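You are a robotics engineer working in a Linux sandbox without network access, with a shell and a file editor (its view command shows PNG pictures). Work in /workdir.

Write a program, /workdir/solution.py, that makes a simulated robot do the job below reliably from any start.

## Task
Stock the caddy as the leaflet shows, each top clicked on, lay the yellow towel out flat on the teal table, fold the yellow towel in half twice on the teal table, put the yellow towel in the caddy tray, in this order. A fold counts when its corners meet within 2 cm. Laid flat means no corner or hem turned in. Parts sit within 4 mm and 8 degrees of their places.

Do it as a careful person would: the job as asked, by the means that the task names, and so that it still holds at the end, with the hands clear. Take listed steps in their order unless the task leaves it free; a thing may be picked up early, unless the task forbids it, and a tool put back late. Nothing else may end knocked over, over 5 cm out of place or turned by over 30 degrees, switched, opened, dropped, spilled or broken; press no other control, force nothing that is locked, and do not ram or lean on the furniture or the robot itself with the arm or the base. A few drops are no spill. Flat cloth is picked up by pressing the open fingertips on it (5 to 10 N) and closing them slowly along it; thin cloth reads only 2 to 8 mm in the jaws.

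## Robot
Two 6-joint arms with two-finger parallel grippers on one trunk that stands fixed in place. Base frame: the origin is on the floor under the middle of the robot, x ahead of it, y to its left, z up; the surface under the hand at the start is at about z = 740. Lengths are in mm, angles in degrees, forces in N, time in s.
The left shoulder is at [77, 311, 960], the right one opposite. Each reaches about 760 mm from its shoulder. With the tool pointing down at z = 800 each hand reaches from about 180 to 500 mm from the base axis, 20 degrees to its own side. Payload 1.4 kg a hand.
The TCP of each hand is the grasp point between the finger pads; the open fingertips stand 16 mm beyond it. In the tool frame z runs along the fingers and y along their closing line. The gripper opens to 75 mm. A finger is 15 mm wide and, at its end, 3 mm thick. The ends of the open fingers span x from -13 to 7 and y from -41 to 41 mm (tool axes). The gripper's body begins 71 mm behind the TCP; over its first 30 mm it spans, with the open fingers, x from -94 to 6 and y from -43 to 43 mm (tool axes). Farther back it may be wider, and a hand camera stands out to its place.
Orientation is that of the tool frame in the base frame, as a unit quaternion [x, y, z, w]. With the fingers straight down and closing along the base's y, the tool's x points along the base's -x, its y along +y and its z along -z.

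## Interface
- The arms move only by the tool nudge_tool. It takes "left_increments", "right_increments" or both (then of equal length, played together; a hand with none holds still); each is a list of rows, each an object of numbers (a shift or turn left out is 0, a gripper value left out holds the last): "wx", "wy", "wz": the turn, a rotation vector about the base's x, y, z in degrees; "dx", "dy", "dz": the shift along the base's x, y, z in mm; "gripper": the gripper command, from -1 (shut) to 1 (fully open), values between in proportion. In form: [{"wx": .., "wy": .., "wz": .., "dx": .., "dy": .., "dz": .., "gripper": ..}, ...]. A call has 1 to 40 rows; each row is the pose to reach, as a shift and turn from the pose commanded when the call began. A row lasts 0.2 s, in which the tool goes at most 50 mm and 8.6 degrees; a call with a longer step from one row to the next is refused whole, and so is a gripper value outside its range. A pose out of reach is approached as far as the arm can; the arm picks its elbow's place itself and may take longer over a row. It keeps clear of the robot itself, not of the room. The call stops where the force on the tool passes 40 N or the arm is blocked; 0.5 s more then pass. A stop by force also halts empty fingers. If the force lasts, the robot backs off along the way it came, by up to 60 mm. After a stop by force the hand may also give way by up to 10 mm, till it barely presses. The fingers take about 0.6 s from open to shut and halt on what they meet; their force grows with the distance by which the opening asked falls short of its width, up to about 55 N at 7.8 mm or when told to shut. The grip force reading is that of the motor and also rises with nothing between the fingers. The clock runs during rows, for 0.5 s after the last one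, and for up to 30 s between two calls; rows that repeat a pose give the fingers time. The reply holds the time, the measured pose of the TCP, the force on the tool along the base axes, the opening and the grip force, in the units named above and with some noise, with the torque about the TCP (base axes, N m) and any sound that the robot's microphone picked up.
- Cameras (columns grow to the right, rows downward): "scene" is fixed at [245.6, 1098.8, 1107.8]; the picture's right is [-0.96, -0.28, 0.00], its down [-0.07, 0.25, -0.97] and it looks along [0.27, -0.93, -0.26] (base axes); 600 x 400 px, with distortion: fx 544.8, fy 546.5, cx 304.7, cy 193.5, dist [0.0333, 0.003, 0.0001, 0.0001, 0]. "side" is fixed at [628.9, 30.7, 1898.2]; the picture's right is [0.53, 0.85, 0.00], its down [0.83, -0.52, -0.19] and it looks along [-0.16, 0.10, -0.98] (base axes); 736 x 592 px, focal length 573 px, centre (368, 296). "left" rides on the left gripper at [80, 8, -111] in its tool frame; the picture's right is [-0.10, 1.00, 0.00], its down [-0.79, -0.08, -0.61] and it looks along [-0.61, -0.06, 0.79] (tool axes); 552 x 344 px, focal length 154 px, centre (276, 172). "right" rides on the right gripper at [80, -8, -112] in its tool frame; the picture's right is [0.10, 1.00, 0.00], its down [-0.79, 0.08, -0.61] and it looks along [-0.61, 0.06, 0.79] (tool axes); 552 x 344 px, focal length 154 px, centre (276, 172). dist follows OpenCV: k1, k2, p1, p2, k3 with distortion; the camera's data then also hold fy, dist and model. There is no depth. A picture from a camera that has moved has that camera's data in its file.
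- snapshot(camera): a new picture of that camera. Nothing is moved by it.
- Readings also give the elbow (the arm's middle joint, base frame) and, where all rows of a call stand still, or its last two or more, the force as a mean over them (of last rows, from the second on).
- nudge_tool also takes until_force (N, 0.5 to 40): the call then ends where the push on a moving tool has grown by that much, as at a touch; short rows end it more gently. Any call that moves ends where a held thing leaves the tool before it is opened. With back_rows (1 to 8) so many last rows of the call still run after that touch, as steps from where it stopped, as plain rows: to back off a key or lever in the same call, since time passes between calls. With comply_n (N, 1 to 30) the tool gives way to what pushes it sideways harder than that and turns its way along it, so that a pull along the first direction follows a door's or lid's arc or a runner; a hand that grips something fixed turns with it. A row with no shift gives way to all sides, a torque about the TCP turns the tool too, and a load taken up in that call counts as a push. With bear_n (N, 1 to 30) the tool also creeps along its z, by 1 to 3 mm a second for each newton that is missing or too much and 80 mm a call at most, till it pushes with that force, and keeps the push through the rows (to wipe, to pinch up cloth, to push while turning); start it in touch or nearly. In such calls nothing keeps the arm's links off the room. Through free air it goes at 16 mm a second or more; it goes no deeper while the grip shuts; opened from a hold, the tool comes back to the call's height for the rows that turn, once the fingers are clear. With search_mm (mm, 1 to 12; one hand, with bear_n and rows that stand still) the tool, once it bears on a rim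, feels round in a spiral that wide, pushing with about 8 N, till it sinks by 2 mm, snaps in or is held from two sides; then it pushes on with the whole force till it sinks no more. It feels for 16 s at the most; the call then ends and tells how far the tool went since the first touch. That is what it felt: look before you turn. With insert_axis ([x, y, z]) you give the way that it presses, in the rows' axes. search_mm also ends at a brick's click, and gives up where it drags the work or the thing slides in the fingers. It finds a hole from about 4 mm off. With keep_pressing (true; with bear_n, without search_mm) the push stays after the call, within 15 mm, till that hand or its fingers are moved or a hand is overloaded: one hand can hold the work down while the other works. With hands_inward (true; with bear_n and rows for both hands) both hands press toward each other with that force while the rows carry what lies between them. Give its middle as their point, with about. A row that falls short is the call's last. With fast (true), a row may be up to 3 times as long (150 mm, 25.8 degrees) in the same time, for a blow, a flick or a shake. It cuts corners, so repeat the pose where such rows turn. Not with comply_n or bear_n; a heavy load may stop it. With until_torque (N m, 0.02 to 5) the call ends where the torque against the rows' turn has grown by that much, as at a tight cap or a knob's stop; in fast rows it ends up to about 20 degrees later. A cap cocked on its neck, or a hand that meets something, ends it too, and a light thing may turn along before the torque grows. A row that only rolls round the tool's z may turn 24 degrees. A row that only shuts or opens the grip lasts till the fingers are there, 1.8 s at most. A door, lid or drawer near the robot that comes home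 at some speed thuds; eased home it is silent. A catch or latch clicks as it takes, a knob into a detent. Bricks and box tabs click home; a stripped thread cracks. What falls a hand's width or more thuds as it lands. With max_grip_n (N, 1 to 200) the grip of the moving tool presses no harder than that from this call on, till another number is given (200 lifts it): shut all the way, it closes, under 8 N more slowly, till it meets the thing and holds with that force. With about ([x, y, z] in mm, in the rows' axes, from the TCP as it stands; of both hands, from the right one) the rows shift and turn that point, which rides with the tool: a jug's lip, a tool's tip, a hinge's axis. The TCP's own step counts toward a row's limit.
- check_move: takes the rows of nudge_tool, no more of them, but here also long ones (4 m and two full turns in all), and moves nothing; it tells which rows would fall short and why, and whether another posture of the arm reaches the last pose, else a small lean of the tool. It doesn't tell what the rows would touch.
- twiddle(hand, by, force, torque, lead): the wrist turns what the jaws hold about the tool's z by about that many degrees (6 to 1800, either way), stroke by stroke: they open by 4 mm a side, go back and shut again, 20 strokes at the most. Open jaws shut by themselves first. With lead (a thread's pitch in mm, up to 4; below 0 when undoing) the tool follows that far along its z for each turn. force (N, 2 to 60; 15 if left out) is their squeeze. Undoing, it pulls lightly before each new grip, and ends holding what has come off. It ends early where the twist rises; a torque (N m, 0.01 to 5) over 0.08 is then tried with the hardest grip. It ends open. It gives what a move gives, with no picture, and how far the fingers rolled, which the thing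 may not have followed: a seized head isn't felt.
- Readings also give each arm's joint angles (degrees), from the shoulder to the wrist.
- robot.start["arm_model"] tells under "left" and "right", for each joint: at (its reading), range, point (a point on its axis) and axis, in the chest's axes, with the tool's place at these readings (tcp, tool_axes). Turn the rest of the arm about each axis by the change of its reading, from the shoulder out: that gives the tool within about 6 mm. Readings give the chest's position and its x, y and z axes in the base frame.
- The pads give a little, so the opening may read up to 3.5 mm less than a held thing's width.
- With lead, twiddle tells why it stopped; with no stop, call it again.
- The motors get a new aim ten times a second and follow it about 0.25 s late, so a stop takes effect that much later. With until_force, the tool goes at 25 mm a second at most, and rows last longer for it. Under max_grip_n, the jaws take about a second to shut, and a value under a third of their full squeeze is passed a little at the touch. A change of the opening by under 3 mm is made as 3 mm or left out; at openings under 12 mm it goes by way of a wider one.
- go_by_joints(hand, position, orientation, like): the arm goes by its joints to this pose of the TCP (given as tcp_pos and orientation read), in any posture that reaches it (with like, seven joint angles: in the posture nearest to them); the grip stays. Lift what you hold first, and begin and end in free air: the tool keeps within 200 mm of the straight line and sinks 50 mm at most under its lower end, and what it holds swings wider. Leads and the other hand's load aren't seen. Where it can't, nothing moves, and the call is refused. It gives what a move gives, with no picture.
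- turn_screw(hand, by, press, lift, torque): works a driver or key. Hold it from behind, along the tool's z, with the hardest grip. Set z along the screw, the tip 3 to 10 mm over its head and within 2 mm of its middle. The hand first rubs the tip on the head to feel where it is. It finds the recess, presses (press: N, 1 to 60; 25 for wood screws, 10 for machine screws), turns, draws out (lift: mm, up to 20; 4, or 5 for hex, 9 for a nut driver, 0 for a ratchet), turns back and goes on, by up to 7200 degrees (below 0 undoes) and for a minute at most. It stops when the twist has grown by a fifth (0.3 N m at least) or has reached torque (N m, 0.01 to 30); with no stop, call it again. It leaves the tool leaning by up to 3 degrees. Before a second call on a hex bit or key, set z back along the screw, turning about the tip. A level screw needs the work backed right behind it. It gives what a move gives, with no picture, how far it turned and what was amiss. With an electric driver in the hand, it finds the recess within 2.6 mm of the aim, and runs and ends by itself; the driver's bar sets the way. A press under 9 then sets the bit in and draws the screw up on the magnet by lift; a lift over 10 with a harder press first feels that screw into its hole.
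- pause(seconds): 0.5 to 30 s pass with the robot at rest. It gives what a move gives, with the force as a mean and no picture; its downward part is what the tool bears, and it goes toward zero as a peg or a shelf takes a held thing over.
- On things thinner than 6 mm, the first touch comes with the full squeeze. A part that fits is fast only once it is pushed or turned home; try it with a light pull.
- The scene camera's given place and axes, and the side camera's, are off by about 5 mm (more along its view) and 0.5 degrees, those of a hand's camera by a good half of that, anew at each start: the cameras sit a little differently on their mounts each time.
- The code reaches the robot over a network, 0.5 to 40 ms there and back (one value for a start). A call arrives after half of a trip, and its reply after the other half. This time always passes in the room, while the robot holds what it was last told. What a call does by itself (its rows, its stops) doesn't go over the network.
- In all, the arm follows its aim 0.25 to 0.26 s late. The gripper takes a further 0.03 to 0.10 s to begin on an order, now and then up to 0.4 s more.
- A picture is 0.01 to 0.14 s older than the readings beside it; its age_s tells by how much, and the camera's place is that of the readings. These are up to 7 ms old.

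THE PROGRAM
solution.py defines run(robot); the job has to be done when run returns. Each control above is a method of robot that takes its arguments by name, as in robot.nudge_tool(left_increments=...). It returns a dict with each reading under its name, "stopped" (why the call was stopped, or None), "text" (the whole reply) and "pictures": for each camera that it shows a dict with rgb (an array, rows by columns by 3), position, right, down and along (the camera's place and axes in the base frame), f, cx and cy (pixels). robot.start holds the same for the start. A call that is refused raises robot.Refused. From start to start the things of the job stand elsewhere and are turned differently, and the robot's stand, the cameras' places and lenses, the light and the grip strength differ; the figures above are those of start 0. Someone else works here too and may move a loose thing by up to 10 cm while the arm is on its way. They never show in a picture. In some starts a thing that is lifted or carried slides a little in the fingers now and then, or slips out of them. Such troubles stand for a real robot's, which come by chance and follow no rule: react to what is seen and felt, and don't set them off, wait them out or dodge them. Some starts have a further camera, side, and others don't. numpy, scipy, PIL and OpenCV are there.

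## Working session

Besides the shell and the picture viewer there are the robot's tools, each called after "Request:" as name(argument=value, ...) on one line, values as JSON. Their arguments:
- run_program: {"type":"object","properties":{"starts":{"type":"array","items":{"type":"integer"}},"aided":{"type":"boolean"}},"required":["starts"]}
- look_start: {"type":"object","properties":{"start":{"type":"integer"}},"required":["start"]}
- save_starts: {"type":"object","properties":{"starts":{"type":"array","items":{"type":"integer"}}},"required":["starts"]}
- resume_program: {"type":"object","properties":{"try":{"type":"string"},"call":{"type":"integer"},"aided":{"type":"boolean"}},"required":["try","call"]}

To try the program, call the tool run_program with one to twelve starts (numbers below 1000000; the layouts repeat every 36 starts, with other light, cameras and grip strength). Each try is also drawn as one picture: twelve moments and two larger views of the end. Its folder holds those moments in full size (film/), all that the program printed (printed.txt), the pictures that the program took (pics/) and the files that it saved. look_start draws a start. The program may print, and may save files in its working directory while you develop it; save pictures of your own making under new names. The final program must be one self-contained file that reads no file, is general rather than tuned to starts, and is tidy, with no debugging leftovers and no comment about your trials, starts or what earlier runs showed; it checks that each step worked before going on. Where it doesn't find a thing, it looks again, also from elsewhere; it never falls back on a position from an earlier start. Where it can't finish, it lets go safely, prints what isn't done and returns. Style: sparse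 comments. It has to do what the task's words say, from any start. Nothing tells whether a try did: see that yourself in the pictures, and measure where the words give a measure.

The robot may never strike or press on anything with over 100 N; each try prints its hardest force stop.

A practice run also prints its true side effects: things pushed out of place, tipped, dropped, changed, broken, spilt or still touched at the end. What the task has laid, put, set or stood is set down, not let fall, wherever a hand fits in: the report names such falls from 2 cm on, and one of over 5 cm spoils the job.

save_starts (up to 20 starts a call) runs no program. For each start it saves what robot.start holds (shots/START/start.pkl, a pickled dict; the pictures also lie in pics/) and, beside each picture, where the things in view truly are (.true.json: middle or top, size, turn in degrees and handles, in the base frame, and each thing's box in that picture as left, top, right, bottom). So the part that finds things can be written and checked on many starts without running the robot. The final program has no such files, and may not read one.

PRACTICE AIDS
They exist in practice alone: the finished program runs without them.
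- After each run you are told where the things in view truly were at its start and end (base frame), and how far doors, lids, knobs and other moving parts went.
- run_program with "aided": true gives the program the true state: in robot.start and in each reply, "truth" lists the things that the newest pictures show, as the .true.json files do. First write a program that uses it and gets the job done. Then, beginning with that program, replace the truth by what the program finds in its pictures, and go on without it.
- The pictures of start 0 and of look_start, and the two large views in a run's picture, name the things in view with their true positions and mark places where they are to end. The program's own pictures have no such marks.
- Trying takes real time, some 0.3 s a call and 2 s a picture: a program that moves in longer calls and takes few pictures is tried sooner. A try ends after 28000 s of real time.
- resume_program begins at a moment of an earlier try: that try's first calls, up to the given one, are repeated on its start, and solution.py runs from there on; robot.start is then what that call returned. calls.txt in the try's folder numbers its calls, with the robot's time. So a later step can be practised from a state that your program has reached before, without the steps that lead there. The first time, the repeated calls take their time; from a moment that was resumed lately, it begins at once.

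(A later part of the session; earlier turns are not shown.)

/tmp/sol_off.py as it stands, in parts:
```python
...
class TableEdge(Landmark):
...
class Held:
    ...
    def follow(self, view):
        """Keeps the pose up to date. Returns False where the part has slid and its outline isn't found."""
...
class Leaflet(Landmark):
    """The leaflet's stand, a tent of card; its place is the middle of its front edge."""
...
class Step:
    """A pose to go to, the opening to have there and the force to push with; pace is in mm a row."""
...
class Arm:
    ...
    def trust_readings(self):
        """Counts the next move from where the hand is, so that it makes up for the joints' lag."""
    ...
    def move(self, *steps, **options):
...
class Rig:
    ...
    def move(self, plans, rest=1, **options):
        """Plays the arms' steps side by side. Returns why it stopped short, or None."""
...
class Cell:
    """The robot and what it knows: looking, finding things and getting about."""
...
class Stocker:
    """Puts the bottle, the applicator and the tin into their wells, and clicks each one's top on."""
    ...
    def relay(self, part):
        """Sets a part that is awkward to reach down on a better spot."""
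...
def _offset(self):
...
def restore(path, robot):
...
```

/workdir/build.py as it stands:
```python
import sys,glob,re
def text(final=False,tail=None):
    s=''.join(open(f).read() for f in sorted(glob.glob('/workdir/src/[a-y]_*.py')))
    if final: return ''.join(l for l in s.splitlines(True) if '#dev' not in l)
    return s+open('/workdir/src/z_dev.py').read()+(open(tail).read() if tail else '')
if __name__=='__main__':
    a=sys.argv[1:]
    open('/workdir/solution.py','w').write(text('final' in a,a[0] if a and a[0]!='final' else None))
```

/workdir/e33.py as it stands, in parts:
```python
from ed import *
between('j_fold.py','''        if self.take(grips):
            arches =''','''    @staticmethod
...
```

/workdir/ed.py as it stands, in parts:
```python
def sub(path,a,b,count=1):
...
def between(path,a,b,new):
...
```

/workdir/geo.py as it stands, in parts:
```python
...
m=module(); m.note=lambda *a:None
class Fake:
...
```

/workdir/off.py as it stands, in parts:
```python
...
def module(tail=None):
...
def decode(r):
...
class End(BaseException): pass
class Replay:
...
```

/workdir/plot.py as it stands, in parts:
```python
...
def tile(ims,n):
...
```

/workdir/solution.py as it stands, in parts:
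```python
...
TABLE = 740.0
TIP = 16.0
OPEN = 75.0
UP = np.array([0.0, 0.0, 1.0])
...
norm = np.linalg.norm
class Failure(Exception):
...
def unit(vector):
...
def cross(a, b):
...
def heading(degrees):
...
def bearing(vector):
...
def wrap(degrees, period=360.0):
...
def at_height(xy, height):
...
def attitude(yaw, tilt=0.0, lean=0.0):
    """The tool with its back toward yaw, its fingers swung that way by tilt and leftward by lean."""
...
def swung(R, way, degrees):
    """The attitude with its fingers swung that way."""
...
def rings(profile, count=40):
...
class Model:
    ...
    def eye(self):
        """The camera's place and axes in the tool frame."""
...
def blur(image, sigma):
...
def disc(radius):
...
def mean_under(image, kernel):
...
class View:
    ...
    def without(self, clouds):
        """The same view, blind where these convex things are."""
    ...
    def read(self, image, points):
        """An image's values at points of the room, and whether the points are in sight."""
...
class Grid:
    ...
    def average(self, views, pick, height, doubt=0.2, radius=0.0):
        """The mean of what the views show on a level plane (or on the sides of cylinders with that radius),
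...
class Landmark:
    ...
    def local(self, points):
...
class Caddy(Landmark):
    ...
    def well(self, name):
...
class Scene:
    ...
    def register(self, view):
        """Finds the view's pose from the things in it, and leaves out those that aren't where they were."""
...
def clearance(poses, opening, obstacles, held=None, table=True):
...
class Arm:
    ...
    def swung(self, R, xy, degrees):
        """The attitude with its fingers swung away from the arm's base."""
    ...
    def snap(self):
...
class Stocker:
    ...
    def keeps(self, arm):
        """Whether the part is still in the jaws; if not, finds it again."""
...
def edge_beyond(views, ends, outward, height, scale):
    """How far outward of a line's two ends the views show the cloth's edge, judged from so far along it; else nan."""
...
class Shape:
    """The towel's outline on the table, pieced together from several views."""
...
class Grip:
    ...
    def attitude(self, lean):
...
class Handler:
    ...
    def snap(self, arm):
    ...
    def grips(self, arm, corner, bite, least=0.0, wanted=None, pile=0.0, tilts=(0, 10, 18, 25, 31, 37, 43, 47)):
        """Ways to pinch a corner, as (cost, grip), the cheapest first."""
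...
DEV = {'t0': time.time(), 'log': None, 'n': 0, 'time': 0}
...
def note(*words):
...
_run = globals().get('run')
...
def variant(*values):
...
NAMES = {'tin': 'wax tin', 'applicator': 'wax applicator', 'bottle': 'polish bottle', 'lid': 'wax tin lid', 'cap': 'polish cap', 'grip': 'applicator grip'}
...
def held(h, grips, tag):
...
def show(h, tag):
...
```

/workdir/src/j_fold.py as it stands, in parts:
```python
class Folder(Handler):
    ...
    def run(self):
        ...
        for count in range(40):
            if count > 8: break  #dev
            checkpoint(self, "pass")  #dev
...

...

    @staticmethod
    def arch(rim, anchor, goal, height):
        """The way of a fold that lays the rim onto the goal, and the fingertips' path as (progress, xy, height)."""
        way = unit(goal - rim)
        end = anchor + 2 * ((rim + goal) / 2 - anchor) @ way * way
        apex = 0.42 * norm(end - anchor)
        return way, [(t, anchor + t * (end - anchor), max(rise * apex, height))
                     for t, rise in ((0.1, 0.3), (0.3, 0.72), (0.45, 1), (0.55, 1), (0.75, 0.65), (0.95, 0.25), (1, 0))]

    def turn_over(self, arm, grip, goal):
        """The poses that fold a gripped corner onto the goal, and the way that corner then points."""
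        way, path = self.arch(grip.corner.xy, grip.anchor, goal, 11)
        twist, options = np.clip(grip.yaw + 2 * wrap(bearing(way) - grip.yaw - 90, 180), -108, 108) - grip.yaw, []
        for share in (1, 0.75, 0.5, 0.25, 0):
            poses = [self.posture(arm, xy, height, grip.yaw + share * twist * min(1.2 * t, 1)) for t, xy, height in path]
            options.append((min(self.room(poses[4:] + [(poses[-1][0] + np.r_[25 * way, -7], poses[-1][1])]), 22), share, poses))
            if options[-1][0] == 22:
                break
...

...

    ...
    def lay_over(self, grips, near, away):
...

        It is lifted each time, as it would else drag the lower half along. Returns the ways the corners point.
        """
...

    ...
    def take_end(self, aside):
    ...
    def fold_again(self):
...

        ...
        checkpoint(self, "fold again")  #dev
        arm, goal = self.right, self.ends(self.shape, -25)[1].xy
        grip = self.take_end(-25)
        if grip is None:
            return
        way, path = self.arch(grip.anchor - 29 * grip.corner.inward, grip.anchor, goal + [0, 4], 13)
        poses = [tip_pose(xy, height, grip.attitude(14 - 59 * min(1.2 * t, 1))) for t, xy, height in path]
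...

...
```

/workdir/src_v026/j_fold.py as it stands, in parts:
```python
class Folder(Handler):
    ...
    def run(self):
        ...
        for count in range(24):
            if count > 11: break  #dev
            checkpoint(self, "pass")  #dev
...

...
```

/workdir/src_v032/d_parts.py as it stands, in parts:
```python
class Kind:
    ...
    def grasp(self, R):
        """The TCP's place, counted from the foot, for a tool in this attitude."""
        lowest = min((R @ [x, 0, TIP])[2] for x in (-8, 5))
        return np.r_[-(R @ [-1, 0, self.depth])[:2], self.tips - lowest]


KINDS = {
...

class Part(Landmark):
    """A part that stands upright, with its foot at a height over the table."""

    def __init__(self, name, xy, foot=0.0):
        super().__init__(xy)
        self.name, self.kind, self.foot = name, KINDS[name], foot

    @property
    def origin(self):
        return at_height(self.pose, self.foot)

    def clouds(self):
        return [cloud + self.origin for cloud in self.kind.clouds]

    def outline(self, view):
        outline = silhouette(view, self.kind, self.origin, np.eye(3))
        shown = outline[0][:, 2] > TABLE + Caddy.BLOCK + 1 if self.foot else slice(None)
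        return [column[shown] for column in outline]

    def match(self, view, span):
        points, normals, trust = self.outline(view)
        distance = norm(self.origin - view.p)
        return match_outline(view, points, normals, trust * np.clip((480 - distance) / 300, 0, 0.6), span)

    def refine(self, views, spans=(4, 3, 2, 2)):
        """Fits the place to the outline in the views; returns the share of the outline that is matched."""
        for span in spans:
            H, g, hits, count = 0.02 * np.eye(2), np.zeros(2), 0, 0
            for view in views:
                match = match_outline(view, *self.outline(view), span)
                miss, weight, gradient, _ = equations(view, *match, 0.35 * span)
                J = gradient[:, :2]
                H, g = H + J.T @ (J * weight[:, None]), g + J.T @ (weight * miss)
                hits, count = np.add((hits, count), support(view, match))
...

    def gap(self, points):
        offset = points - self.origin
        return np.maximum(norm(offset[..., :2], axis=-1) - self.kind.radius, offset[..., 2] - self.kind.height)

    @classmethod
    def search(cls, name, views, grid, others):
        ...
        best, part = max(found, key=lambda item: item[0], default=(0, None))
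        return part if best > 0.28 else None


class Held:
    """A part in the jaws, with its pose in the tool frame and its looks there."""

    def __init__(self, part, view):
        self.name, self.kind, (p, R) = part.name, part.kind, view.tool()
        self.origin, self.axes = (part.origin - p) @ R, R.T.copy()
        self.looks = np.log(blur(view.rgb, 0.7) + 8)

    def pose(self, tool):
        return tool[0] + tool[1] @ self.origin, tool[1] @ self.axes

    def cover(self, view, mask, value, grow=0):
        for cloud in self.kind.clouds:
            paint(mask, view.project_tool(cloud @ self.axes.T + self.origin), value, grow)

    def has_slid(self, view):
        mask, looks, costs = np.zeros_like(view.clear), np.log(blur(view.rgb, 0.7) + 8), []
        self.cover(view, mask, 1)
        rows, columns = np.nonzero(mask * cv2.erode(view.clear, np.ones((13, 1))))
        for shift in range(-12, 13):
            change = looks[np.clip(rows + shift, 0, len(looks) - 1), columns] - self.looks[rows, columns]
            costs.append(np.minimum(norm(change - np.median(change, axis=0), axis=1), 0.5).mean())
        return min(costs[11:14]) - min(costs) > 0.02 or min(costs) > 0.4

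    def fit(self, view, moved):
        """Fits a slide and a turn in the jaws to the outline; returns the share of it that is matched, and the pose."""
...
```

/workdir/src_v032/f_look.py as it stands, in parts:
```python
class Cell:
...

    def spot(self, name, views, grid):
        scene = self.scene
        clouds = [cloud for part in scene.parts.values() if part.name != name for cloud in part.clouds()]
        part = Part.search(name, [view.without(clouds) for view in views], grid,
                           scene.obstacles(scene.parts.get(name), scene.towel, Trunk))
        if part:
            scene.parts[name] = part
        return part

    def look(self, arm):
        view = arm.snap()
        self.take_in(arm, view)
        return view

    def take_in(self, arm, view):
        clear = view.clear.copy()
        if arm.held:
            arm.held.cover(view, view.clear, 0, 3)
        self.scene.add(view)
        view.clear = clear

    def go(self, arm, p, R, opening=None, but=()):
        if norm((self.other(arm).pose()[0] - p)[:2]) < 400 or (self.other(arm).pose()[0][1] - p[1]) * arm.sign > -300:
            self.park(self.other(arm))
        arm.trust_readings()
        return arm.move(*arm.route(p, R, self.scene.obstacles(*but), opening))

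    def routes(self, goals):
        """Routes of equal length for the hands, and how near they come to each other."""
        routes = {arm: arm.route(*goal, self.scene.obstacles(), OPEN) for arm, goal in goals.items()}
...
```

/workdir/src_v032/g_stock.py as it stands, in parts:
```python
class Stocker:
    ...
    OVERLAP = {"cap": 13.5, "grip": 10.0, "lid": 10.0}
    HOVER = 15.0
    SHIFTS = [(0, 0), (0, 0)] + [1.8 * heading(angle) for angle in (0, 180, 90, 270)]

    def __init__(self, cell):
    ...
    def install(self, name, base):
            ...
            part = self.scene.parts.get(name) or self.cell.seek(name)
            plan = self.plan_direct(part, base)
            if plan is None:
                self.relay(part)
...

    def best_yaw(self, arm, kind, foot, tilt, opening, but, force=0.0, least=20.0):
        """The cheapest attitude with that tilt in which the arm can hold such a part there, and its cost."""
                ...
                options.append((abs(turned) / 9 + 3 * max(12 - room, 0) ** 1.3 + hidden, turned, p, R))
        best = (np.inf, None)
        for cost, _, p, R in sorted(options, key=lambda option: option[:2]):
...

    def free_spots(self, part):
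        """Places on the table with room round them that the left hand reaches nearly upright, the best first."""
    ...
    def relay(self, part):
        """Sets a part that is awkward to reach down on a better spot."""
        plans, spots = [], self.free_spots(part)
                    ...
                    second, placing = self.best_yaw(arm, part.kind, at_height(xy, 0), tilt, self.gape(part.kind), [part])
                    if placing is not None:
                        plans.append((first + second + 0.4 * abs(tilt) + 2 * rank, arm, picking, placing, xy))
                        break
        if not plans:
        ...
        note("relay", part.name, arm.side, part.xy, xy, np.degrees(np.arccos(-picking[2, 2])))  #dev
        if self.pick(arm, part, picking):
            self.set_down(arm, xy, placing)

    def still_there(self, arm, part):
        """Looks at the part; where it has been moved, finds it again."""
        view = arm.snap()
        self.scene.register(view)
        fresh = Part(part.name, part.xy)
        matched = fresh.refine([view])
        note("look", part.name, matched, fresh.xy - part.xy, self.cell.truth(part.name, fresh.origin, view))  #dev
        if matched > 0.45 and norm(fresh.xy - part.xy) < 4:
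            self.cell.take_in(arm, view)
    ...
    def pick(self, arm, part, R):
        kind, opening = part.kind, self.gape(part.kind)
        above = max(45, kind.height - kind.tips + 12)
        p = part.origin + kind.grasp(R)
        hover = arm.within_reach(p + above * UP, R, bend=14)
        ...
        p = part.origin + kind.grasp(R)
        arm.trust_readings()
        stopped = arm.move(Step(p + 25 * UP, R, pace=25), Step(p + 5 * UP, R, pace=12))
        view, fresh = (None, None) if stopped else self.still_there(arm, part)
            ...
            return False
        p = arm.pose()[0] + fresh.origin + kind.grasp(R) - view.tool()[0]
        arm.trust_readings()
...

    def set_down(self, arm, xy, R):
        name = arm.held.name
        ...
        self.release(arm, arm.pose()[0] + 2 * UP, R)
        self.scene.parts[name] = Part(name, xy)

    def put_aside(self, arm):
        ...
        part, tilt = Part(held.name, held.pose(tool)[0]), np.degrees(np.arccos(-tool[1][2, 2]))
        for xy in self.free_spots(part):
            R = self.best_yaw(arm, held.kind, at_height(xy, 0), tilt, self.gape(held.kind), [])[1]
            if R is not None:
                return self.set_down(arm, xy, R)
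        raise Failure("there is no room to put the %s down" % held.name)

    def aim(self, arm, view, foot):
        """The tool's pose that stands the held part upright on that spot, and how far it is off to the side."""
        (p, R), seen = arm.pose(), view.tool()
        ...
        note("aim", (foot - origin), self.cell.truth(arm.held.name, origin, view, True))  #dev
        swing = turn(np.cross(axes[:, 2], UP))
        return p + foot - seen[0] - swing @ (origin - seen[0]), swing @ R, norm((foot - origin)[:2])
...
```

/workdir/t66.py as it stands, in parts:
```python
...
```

```bash
cd /workdir; cat > e34.py <<'EOF'
from ed import *
# ---- parts
sub('d_parts.py','''        """The TCP's place, counted from the foot, for a tool in this attitude."""
        lowest = min((R @ [x, 0, TIP])[2] for x in (-8, 5))
        return np.r_[-(R @ [-1, 0, self.depth])[:2], self.tips - lowest]
''','''        """The TCP's place, counted from the foot, for a tool in this attitude. A flat one takes it with the very tips."""
        lowest, flat = min((R @ [x, 0, TIP])[2] for x in (-8, 5)), R[2, 2] > -0.65
        return np.r_[-(R @ [-1, 0, self.depth + 6 * flat])[:2], self.tips + 3.3 * flat - lowest]

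    def skin(self):
        """Points on the side and on the top, counted from the middle, their normals, and which are on the top."""
        side = [(self.radius, z) for z in np.linspace(3, 0.8 * self.clouds[0][:, 2].max(), 5)]
        points = rings(side + [(share * self.top[1], self.top[2]) for share in (0.5, 0.9)], 12)
        on_top = np.arange(len(points)) >= 60
        return points - self.height / 2 * UP, unit(unit(points * [1, 1, 0]) + 1.5 * on_top[:, None] * UP), on_top
''')
between('d_parts.py','class Part(Landmark):','    def refine(self, views, spans','''class Part(Landmark):
    """A part with its foot at a height over the table. It stands upright, or else slants toward a bearing."""

    def __init__(self, name, xy, foot=0.0, toward=None, slant=0.0):
        super().__init__(xy)
        self.name, self.kind, self.foot, self.toward = name, KINDS[name], foot, toward
        self.axes = np.eye(3) if self.upright else swung(np.eye(3), -heading(toward), slant)

    @property
    def upright(self):
        return self.toward is None

    @property
    def origin(self):
        return at_height(self.pose, self.foot)

    def clouds(self):
        return [cloud @ self.axes.T + self.origin for cloud in self.kind.clouds]

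    def grasp(self, R):
        return self.origin + self.axes @ self.kind.grasp(self.axes.T @ R)

    def outline(self, view):
        outline = silhouette(view, self.kind, self.origin, self.axes)
        shown = outline[0][:, 2] > TABLE + Caddy.BLOCK + 1 if self.foot else slice(None)
        return [column[shown] for column in outline]

    def match(self, view, span):
        points, normals, trust = self.outline(view)
        near = np.clip((480 - norm(self.origin - view.p)) / 300, 0, 0.6)
        return match_outline(view, points, normals, trust * near * self.upright, span)

''')
sub('d_parts.py','''        offset = points - self.origin
        return np.maximum(norm(offset[..., :2], axis=-1) - self.kind.radius, offset[..., 2] - self.kind.height)
''','''        offset, half = (points - self.origin) @ self.axes, self.kind.height / 2
        return np.maximum(norm(offset[..., :2], axis=-1) - self.kind.radius, np.abs(offset[..., 2] - half) - half)
''')
sub('d_parts.py','''        return part if best > 0.28 else None
''','''        return part if best > 0.28 else None

    @classmethod
    def fallen(cls, name, views, xy, caddy):
        """The part round that place, lying on the table or lodged in the caddy, as its shades show it; or None."""
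        kind, random = KINDS[name], np.random.default_rng(0)
        shades = [blur(np.dstack([view.shade(kind.side[0]), view.shade(kind.top[0])]), 1) for view in views]
        skin, normals, on_top = kind.skin()
        poses, spread = np.tile(np.r_[at_height(xy, 35), 0, 0, 0], (3000, 1)), np.repeat([14, 1], 3)
        for share in (1, 0.3, 0.25, 0.2, 0.15, 0.1, 0.07, 0.05, 0.03):
            poses = poses + share * spread * random.standard_normal(poses.shape)
            lying = (np.abs(caddy.local(poses[:, :3])[:, :2]) > Caddy.HALF).any(1)
            poses[lying, 2], poses[lying, 5] = TABLE + kind.radius, 0
            poses[:, 3:] = unit(poses[:, 3:])
            first = unit(np.cross(poses[:, 3:], UP))
            frames = np.stack([first, np.cross(poses[:, 3:], first), poses[:, 3:]], axis=1)
            points, hits, shown = poses[:, None, :3] + skin @ frames, 0.0, 1e-6
            for view, shade in zip(views, shades):
                (values, seen), rays = view.read(shade, points), view.p - points
                area = seen * np.maximum((rays * (normals @ frames)).sum(2), 0) / norm(rays, axis=2) ** 3 * (caddy.gap(points) > 0)
                hits, shown = hits + (area * np.where(on_top, values[..., 1], values[..., 0])).sum(1), shown + area.sum(1)
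            best = np.argsort(0.4 * shown - hits)[:40]
            poses, agreed = np.tile(poses[best], (25, 1)), (hits / shown)[best[0]]
        axis = unit(poses[:8, 3:].mean(0))
        foot = poses[:8, :3].mean(0) - kind.height / 2 * axis
        note("fallen", name, "agreed", agreed, "centre", poses[:8, :3].mean(0), "toward", bearing(axis), "slant", np.degrees(np.arccos(axis[2])))  #dev
        return cls(name, foot, foot[2] - TABLE, bearing(axis), np.degrees(np.arccos(axis[2]))) if agreed > 0.5 else None
''')
sub('d_parts.py','self.origin, self.axes = (part.origin - p) @ R, R.T.copy()','self.origin, self.axes = (part.origin - p) @ R, R.T @ part.axes')
# ---- look
sub('f_look.py','''    def spot(self, name, views, grid):
        scene = self.scene
        clouds = [cloud for part in scene.parts.values() if part.name != name for cloud in part.clouds()]
        part = Part.search(name, [view.without(clouds) for view in views], grid,
                           scene.obstacles(scene.parts.get(name), scene.towel, Trunk))
''','''    def only(self, name, views):
        """The views, blind where the other parts are."""
        clouds = [cloud for part in self.scene.parts.values() if part.name != name for cloud in part.clouds()]
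        return [view.without(clouds) for view in views]

    def spot(self, name, views, grid):
        scene = self.scene
        part = Part.search(name, self.only(name, views), grid, scene.obstacles(scene.parts.get(name), scene.towel, Trunk))
''')
sub('f_look.py','''                if part:
                    return part
        raise Failure("the %s is not to be found" % name)
''','''                if part:
                    return part
        return self.seek_fallen(name, views, self.table_grid(last, 320))

    def seek_fallen(self, name, views, grid):
        """Looks from several sides at the places that have most of the part's shade."""
        scene = self.scene
        shade = grid.average(self.only(name, views), lambda view: view.shade(KINDS[name].side[0]), 30, 0.05)[0]
        score = mean_under(shade, disc(5)) * (scene.leaflet.gap(grid.points(0)) > 0 if scene.leaflet else 1)
        for _ in range(2):
            xy, views = grid.best(score)[0], []
            arm = self.nearest_arm(xy)
            for turned, shift in ((-60, -50), (0, 0), (60, 50)):
                pose = self.vantage(arm, xy - shift * heading(arm.radial(xy) + 90), 150, turned)
                if pose and not self.go(arm, *pose, OPEN):
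                    views.append(self.look(arm))
            part = len(views) > 1 and Part.fallen(name, self.only(name, views), xy, scene.caddy)
            note("fallen at", xy, len(views), DEV.get('truth', {}).get(NAMES[name]))  #dev
            if part:
                scene.parts[name] = part
                return part
            score[norm(grid.xy - xy, axis=2) < 60] = 0
        raise Failure("the %s is not to be found" % name)
''')
# ---- stock
between('g_stock.py','    def best_yaw(','        best = (np.inf, None)','''    def best_yaw(self, arm, part, tilt, opening, but, force=0.0, least=20.0):
        """The cheapest attitude with that tilt to the part's axis in which the arm can hold it, and its cost."""
        obstacles, radial, options = self.scene.obstacles(part, *but), arm.radial(part.xy), []
        for turned in range(-90, 91, 15) if part.upright else wrap(part.toward - radial + np.array([0, 180])):
            R = part.axes @ attitude(radial + turned, tilt)
            p = part.grasp(R)
            room, hidden = clearance([(p, R)], opening, obstacles), max(165 - (p + R @ arm.model.mount)[0], 0)
            if room > 2.5:
                options.append((abs(turned) / 9 + 3 * max(12 - room, 0) ** 1.3 + hidden, turned, p, R))
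''')
between('g_stock.py','    @staticmethod\n    def gape(','    def free_spots(','''    @staticmethod
    def gape(part):
        return min(2 * part.kind.radius + (22 if part.upright else 15), OPEN)

    def plan_direct(self, part, base):
        arm, foot, plans = self.cell.left, self.goal(part.name, base)[0], []
        for tilt in (0, 10, 20, 28, -10):
            first, picking = self.best_yaw(arm, part, tilt, self.gape(part), [], least=42)
            if picking is not None:
                second, placing = self.best_yaw(arm, Part(part.name, foot, foot[2] - TABLE), tilt, 2 * part.kind.radius + 9,
                                                [part, self.scene.parts.get(base)], 26 if base else 5)
                plans.append((first + second + 0.25 * abs(tilt), picking, placing))
        cost, picking, placing = min(plans, key=lambda plan: plan[0], default=(np.inf, None, None))
        note("direct", part.name, [round(plan[0], 1) for plan in plans])  #dev
        return (arm, picking, placing) if cost < np.inf else None

''')
sub('g_stock.py','plan = self.plan_direct(part, base)\n            if plan is None:','plan = part.upright and self.plan_direct(part, base)\n            if not plan:')
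between('g_stock.py','''        """Sets a part that is awkward''','''                    if placing is not None:
                        plans.append((first + second + 0.4''','''        """Stands a part that is awkward to reach, or has fallen over, on a better spot."""
        plans, spots = [], [Part(part.name, xy) for xy in self.free_spots(part)]
        for arm in self.cell.arms:
            for tilt in (0, 15, 25, 32, 38, 43, 48, 51, 56, 60, 64, -12, -20, -26, -33, -40, -47):
                first, picking = self.best_yaw(arm, part, tilt, self.gape(part), [])
                for rank, spot in enumerate(spots if picking is not None else ()):
                    second, placing = self.best_yaw(arm, spot, tilt, self.gape(spot), [part])
''')
sub('g_stock.py','arm, picking, placing, xy))\n                        break','arm, picking, placing, spot.xy))\n                        break')
sub('g_stock.py','''        self.scene.register(view)
        fresh = Part(part.name, part.xy)
''','''        self.scene.register(view)
        if not part.upright:
            return view, part
        fresh = Part(part.name, part.xy)
''')
sub('g_stock.py','kind, opening = part.kind, self.gape(part.kind)','kind, opening = part.kind, self.gape(part)')
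sub('g_stock.py','p = part.origin + kind.grasp(R)','p = part.grasp(R)',2)
sub('g_stock.py','fresh.origin + kind.grasp(R)','fresh.grasp(R)')
sub('g_stock.py','''        matched = fresh.refine([view])
        arm.held = Held(fresh, view)
        note("held", matched, ''','''        if part.upright:
            fresh.refine([view])
        arm.held = Held(fresh, view)
        note("held", ''')
sub('g_stock.py','''        if self.pick(arm, part, picking):
            self.set_down(arm, xy, placing)
''','''        if self.pick(arm, part, picking):
            self.set_down(arm, xy, placing)
        elif not self.scene.parts.get(part.name, part).upright:
            self.cell.seek(part.name)
''')
sub('g_stock.py','''            R = self.best_yaw(arm, held.kind, at_height(xy, 0), tilt, self.gape(held.kind), [])[1]''','''            R = self.best_yaw(arm, Part(held.name, xy), tilt, self.gape(part), [])[1]''')
# ---- folds
between('j_fold.py','''        It is lifted each time''','''    @staticmethod
    def ends(''','''        It is lifted each time, as it would else drag the lower half along, and taken right back where it went too far.
        Returns the ways the corners point.
        """
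        short, dragged = np.full(2, self.SHORT), np.full(2, 2.0)
        back, first = {arm: [] for arm in grips}, 0
        for _ in range(4):
            arches = {arm: self.turn_over(arm, grips[arm], goal + gap * away + [0, 6]) for arm, goal, gap in zip(grips, near, short)}
            if not self.carry({arm: back[arm] + poses[first:] for arm, (poses, _) in arches.items()}, 16, 2):
                return None
            views = [self.snap(arm) for arm in grips]
            hem, crease = edge_beyond(views, near, -away, 5, 25), edge_beyond(views, near + 163 * away, away, 12, 110)
            dragged = np.where(np.isnan(hem), dragged, hem)
            lack = 2 * (np.where(np.isnan(crease), crease[::-1], crease) + dragged) + [6, 0]
            lack = np.where(np.isnan(lack), short, lack)
            note("lay over", short, "hem", hem, "crease", crease, "lack", lack)  #dev
            held(self, [], "laid over")  #dev
            if -11 < lack.min() and lack.max() < 8:
                break
            first = 4 * (lack.min() > -11)
            short = short - np.clip(0.75 * lack, -20, 25)
            back = {arm: poses[first:6][::-1] + [grips[arm].pose(14, 0)] * (first == 0) for arm, (poses, _) in arches.items()}
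        return {arm: way for arm, (_, way) in arches.items()}

''')
sub('j_fold.py','self.arch(grip.corner.xy, grip.anchor, goal, 11)','self.arch(grip.corner.xy, grip.anchor, goal, 13)')
sub('j_fold.py','''        arm, goal = self.right, self.ends(self.shape, -25)[1].xy
        grip = self.take_end(-25)
''','''        pose = self.cell.vantage(self.left, self.ends(self.shape, -25)[1].xy, 170)
        if pose and not self.cell.go(self.left, *pose, OPEN):
            self.views.append(self.snap(self.left))
            self.shape = Shape(self.views, self.shape.grid)
            show(self, "closer")  #dev
        arm, goal = self.right, self.ends(self.shape, -25)[1].xy
        grip = self.take_end(-25)
''')
sub('j_fold.py','goal + [0, 4], 13)','goal + [3, 3], 13)')
sub('j_fold.py','if count > 8: break','if count > 11: break')
EOF
python3 e34.py; python3 build.py; python3 -m py_compile solution.py; python3 t66.py 2>&1 | tail -3; sed -n '/def relay/,/def still_there/p' src/g_stock.py
```

```text
    return min(2 * part.kind.radius + (22 if part.upright else 15), OPEN)
                   ^^^^^^^^^
AttributeError: 'Kind' object has no attribute 'kind'
    def relay(self, part):
        """Stands a part that is awkward to reach, or has fallen over, on a better spot."""
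        plans, spots = [], [Part(part.name, xy) for xy in self.free_spots(part)]
        for arm in self.cell.arms:
            for tilt in (0, 15, 25, 32, 38, 43, 48, 51, 56, 60, 64, -12, -20, -26, -33, -40, -47):
                first, picking = self.best_yaw(arm, part, tilt, self.gape(part), [])
                for rank, spot in enumerate(spots if picking is not None else ()):
                    second, placing = self.best_yaw(arm, spot, tilt, self.gape(spot), [part])
                    if placing is not None:
                        plans.append((first + second + 0.4 * abs(tilt) + 2 * rank, arm, picking, placing, spot.xy))
                        break
        if not plans:
            raise Failure("the %s is out of reach" % part.name)
        _, arm, picking, placing, xy = min(plans, key=lambda plan: plan[0])
        note("relay", part.name, arm.side, part.xy, xy, np.degrees(np.arccos(-picking[2, 2])))  #dev
        if self.pick(arm, part, picking):
            self.set_down(arm, xy, placing)
        elif not self.scene.parts.get(part.name, part).upright:
            self.cell.seek(part.name)

    def still_there(self, arm, part):
```

```bash
cd /workdir; sed -i 's/goal + \[3, 3\], 13/goal + [3, 6], 13/' src/j_fold.py; cat > t66.py <<'EOF'
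from geo import *
import time
c=m.Cell(Fake(0)); s=c.scene; s.caddy=m.Caddy((470,355)); s.edges['near']=m.TableEdge((301,0),(-1,0),1300); st=m.Stocker(c)
for n,k in m.KINDS.items():
    best=None
    for r in range(680,760,4):
        p=m.Part(n,c.left.model.base[:2]+r*m.heading(-20))
        ok=[t for t in (43,48,51,56,60,64) if st.best_yaw(c.left,p,t,st.gape(p),[])[1] is not None]
        if ok: best=(r,ok)
    print(n,best)
st.pick=lambda arm,part,R:(print('%s%3d'%(arm.side[0],np.degrees(np.arccos(-(part.axes.T@R)[2,2]))*np.sign((part.axes.T@R)[2,0]+1e-9)*-1),end=' '),True)[1]; st.set_down=lambda *a:None
for cx,cy,xy in ((420,155,(365,-50)),(370,355,(330,100)),(470,355,(560,100)),(320,305,(260,20))):
  s.caddy=m.Caddy((cx,cy)); s.edges['near']=m.TableEdge((cx-169,0),(-1,0),1300); s.leaflet=m.Leaflet((cx+200,cy+80))
  for n in ('bottle','tin'):
    print('\n',xy,n,end=': '); k=m.KINDS[n]; t=time.time()
    for y in range(0,360,30):
        p=m.Part(n,np.array(xy)-k.height/2*m.heading(y),k.radius,y,90); s.parts={n:p}
        try: st.relay(p)
        except m.Failure: print('----',end=' ')
    print('%.1fs'%((time.time()-t)/12),end='')
EOF
python3 t66.py
```

```text
bottle (736, [64])
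tin (716, [56])
applicator (720, [56])
cap (704, [51])
lid (704, [51])
grip (700, [51])

 (365, -50) bottle: ---- l 63 l 64 l-47 r 64 l-46 r-47 r-47 r-46 r-47 r-47 r 55 0.1s
 (365, -50) tin: ---- ---- l-47 l-40 l-47 l-39 r-40 r-40 r-39 r-40 r-40 r 55 0.2s
 (330, 100) bottle: l 59 l 59 l 64 l 64 ---- l-46 l-47 l-46 l 55 l 56 l 59 r-46 0.2s
 (330, 100) tin: ---- ---- l-47 l-47 l-47 l-39 ---- l-40 r-39 r-40 r 50 ---- 0.3s
 (560, 100) bottle: ---- ---- ---- l 64 ---- l-46 l-47 l-47 r-46 ---- ---- ---- 0.3s
 (560, 100) tin: ---- ---- ---- l-47 l-47 l-46 l-40 l-40 r-39 ---- ---- ---- 0.3s
 (260, 20) bottle: r 56 l 59 l 59 ---- l-47 ---- ---- ---- r-46 r-47 r-47 r 55 0.1s
 (260, 20) tin: l 56 l 50 l 50 l-47 ---- ---- ---- ---- ---- r-40 r-40 r 50 0.2s
```

```bash
cd /workdir; cat > e35.py <<'EOF'
from ed import *
between('g_stock.py','    def relay(','    def still_there(','''    def plan_relay(self, part, spots, tilts):
        plans = []
        for arm, tilt in itertools.product(self.cell.arms, tilts):
            first, picking = self.best_yaw(arm, part, tilt, self.gape(part), [])
            for rank, spot in enumerate(spots if picking is not None else ()):
                second, placing = self.best_yaw(arm, spot, tilt, self.gape(spot), [part])
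                if placing is not None:
                    plans.append((first + second + 0.4 * abs(tilt - tilts[0]) + 2 * rank, arm, picking, placing, spot))
                    break
        return min(plans, key=lambda plan: plan[0], default=None)

    def relay(self, part):
        """Stands a part that is awkward to reach, or has fallen over, on a better spot; or first turns it round."""
        places, kind = self.free_spots(part), part.kind
        plan = self.plan_relay(part, [Part(part.name, xy) for xy in places], self.TILTS)
        if not plan and not part.upright:
            spots = [Part(part.name, xy - kind.height / 2 * heading(toward), kind.radius, toward, 90)
                     for xy in places for toward in self.cell.left.radial(xy) + np.array([180, 108])]
            plan = self.plan_relay(part, spots, (90, 75, 105, 120, 132, -90, -105, -75, -60))
        if not plan:
            raise Failure("the %s is out of reach" % part.name)
        _, arm, picking, placing, spot = plan
        note("relay", part.name, arm.side, part.xy, spot.xy, spot.toward, np.degrees(np.arccos(-picking[2, 2])), np.degrees(np.arccos(-placing[2, 2])))  #dev
        if self.pick(arm, part, picking):
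            self.set_down(arm, spot, placing)
        elif not self.scene.parts.get(part.name, part).upright:
            self.cell.seek(part.name)

''')
sub('g_stock.py','''    HOVER = 15.0
''','''    HOVER = 15.0
    TILTS = (0, 15, 25, 32, 38, 43, 48, 51, 56, 60, 64, -12, -20, -26, -33, -40, -47)
''')
between('g_stock.py','    def set_down(','        arm.trust_readings()\n        arm.move(Step(p + 6','''    def set_down(self, arm, spot, R):
        if not self.carry(arm, spot.origin + (self.HOVER + 5) * UP, R):
            return
        view = arm.snap()
        arm.held.follow(view)
        p, R = self.aim(arm, view, spot.origin, spot.axes[:, 2])[:2]
''')
sub('g_stock.py','''        self.scene.parts[name] = Part(name, xy)
''','''        self.scene.parts[spot.name] = spot
''')
sub('g_stock.py','''        for xy in self.free_spots(part):
            R = self.best_yaw(arm, Part(held.name, xy), tilt, self.gape(part), [])[1]
            if R is not None:
                return self.set_down(arm, xy, R)''','''        for spot in (Part(held.name, xy) for xy in self.free_spots(part)):
            R = self.best_yaw(arm, spot, tilt, self.gape(spot), [])[1]
            if R is not None:
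                return self.set_down(arm, spot, R)''')
sub('g_stock.py','def aim(self, arm, view, foot):\n        """The tool\'s pose that stands the held part upright on that spot,','def aim(self, arm, view, foot, axis=UP):\n        """The tool\'s pose that puts the held part on that spot with that axis,')
sub('g_stock.py','np.cross(axes[:, 2], UP))','np.cross(axes[:, 2], axis))')
EOF
python3 e35.py; python3 build.py; sed -i 's/st.set_down=lambda \*a:None/st.set_down=lambda a,sp,R:(print("then",end=" "),s.parts.update({sp.name:sp}),st.relay(sp)) if not sp.upright else print(",",end=" ")/' t66.py; python3 t66.py
cat > t67.py <<'EOF'
from off import *
import time
m=module()
for run,stop,name,st in (('033_start94',142,'tin','state_0142.pkl'),):
    r=Replay(run,m); r.i=stop; s=m.restore(f'runs/{run}/{st}',r)
    for k in range(stop+1):
        s.rig.readings.update(decode(r.c[k][2]) if k>stop-3 else {})
    got=[]
    def sf(name,views,grid):
        sc=s.scene
        shade = grid.average(s.cell.only(name, views), lambda view: view.shade(m.KINDS[name].side[0]), 30, 0.05)[0]
        score=m.mean_under(shade,m.disc(5)); xy,v=grid.best(score); print(xy,v,len(views),m.DEV['truth']['wax tin'],m._offset(s.cell))
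        t=time.time(); print([int(m.norm(v.p-m.at_height(xy,30))) for v in views]); m.Part.fallen(name,s.cell.only(name,views),xy,sc.caddy); print(time.time()-t); raise End('done')
    s.cell.seek_fallen=sf
    try: s.install('tin',None)
    except End as e: print(e)
EOF
python3 t67.py 2>&1 | tail -8
```

```text
bottle (736, [64])
tin (716, [56])
applicator (720, [56])
cap (704, [51])
lid (704, [51])
grip (700, [51])

 (365, -50) bottle: r 90 then l-46 , l 63 , l 64 , l-47 , r 64 , l-46 , r-47 , r-47 , r-46 , r-47 , r-47 , r 55 , 0.2s
 (365, -50) tin: r 90 then l-40 , r 90 then l-40 , l-47 , l-40 , l-47 , l-39 , r-40 , r-40 , r-39 , r-40 , r-40 , r 55 , 0.3s
 (330, 100) bottle: l 59 , l 59 , l 64 , l 64 , r 90 then l-46 , l-46 , l-47 , l-46 , l 55 , l 56 , l 59 , r-46 , 0.2s
 (330, 100) tin: l 90 then l-47 , r105 then l-40 , l-47 , l-47 , l-47 , l-39 , r 75 then l-40 , l-40 , r-39 , r-40 , r 50 , l 90 then l-47 , 0.4s
 (560, 100) bottle: l105 then l 64 , r132 then l 64 , r132 then l 64 , l 64 , l-59 then l-47 , l-46 , l-47 , l-47 , r-46 , l-105 then l 64 , l105 then l 64 , l105 then l 64 , 0.5s
 (560, 100) tin: ---- r132 then l-46 , r132 then l-46 , l-47 , l-47 , l-46 , l-40 , l-40 , r-39 , l-105 then l-46 , ---- l105 then l-46 , 0.6s
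 (260, 20) bottle: r 56 , l 59 , l 59 , r 90 then l-47 , l-47 , r105 then l-47 , l-105 then l-46 , l105 then l 64 , r-46 , r-47 , r-47 , r 55 , 0.2s
 (260, 20) tin: l 56 , l 50 , l 50 , l-47 , r105 then l-47 , r119 then r105 then r119 then r119 then r 90 then l-40 , r 90 then l-40 , l105 then l-47 , l105 then l-47 , r-40 , r-40 , r 50 , 0.3s         ~~~~~~~~~^^^^^^^^^^^^
  File "/tmp/sol_off.py", line 1467, in install
    plan = part.upright and self.plan_direct(part, base)
           ^^^^^^^^^^^^
  File "/tmp/sol_off.py", line 813, in upright
    return self.toward is None
           ^^^^^^^^^^^
AttributeError: 'Part' object has no attribute 'toward'/tmp/sol_off.py:1547: RuntimeWarning: invalid value encountered in arccos
  note("relay", part.name, arm.side, part.xy, spot.xy, spot.toward, np.degrees(np.arccos(-picking[2, 2])), np.degrees(np.arccos(-placing[2, 2])))  #dev
```

```bash
cd /workdir; sed -i 's/^m=module()/m=module(); m.Part.toward=None; m.Part.axes=np.eye(3)/' t67.py; python3 t67.py 2>&1 | tail -8; ls runs/013_start22 | head -20 | tr '\n' ' '
```

```text
[150 214s 1r] held [ 5.8 -0.8 39. ] true-est [0.2 1.  0. ] tilt 0
[152 218s 1r] stopped: stopped in row 10 (left hand): the held thing left the tool; the commanded pose is now the measured one
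[152 218s 1r] LOST tin 0.00
[336.8  34.9] 0.7003507018089294 8 {'name': 'wax tin', 'centre': [348.0, 42.0, 780.0], 'size': [52.0, 52.0, 40.0], 'yaw': 61.0, 'tilt': 44, 'foot_top_z': [740.0, 820.0]} [ 1.8 -1.4  0. ]
[283, 325, 304, 314, 328, 415, 229, 429]
[174 257s 5r] fallen tin agreed 0.71 centre [352.6  39.6 782.7] toward 11.74 slant 40.93
1.2669763565063477
done
calls.pkl calls.txt film film.png notes.txt pics printed.txt solution.py state_0021.pkl 
```

```bash
cd /workdir; cat > tail_t.py <<'EOF'


def trial(robot):
    what, turned, tilt = variant(('bottle', 0, -38), ('tin', 40, 62), ('well', 0, 40), ('bottle', -60, 50), (None, 0, 0), ('bottle', 70, -38), (None, 0, 0), ('well', 60, 30), ('applicator', 0, 62), (None, 0, 0), (None, 0, 0), (None, 0, 0))
    seat, done = Stocker.seat, []

    def forced(self, arm, name, base, R):
        if done or name != {'well': 'tin'}.get(what, what): return seat(self, arm, name, base, R)
        done.append(1); held_ = arm.held
        xy = self.scene.caddy.well('tin')[:2] if what == 'well' else self.free_spots(Part(name, arm.pose()[0]))[0]
        now = np.degrees(np.arccos(-arm.pose()[1][2, 2])) * -np.sign(arm.pose()[1][2, 0] + 1e-9)
        R = attitude(arm.radial(xy) + turned, np.clip(now + tilt, -40, 66))
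        centre = at_height(xy, 62 if what == 'well' else np.hypot(held_.kind.radius, held_.kind.height / 2) + 8)
        p = centre - R @ (held_.origin + held_.axes[:, 2] * held_.kind.height / 2)
        self.cell.go(arm, p + 40 * UP, R); arm.move(Step(p, R, pace=10), Step(p, R, OPEN, rows=4), Step(p + 60 * UP, R, pace=15))
        note('FORCED', what, DEV.get('truth', {}).get(NAMES[name]))
        return self.keeps(arm) and False
    Stocker.seat = forced
    _run(robot)
EOF
python3 build.py tail_t.py; python3 -m py_compile solution.py; python3 -c "
for s in (120,145,110+36,123,112,149,114+36,127,116,153,130,131): print(s,s%12,s%36)"
```

```text
120 0 12
145 1 1
146 2 2
123 3 15
112 4 4
149 5 5
150 6 6
127 7 19
116 8 8
153 9 9
130 10 22
131 11 23
```

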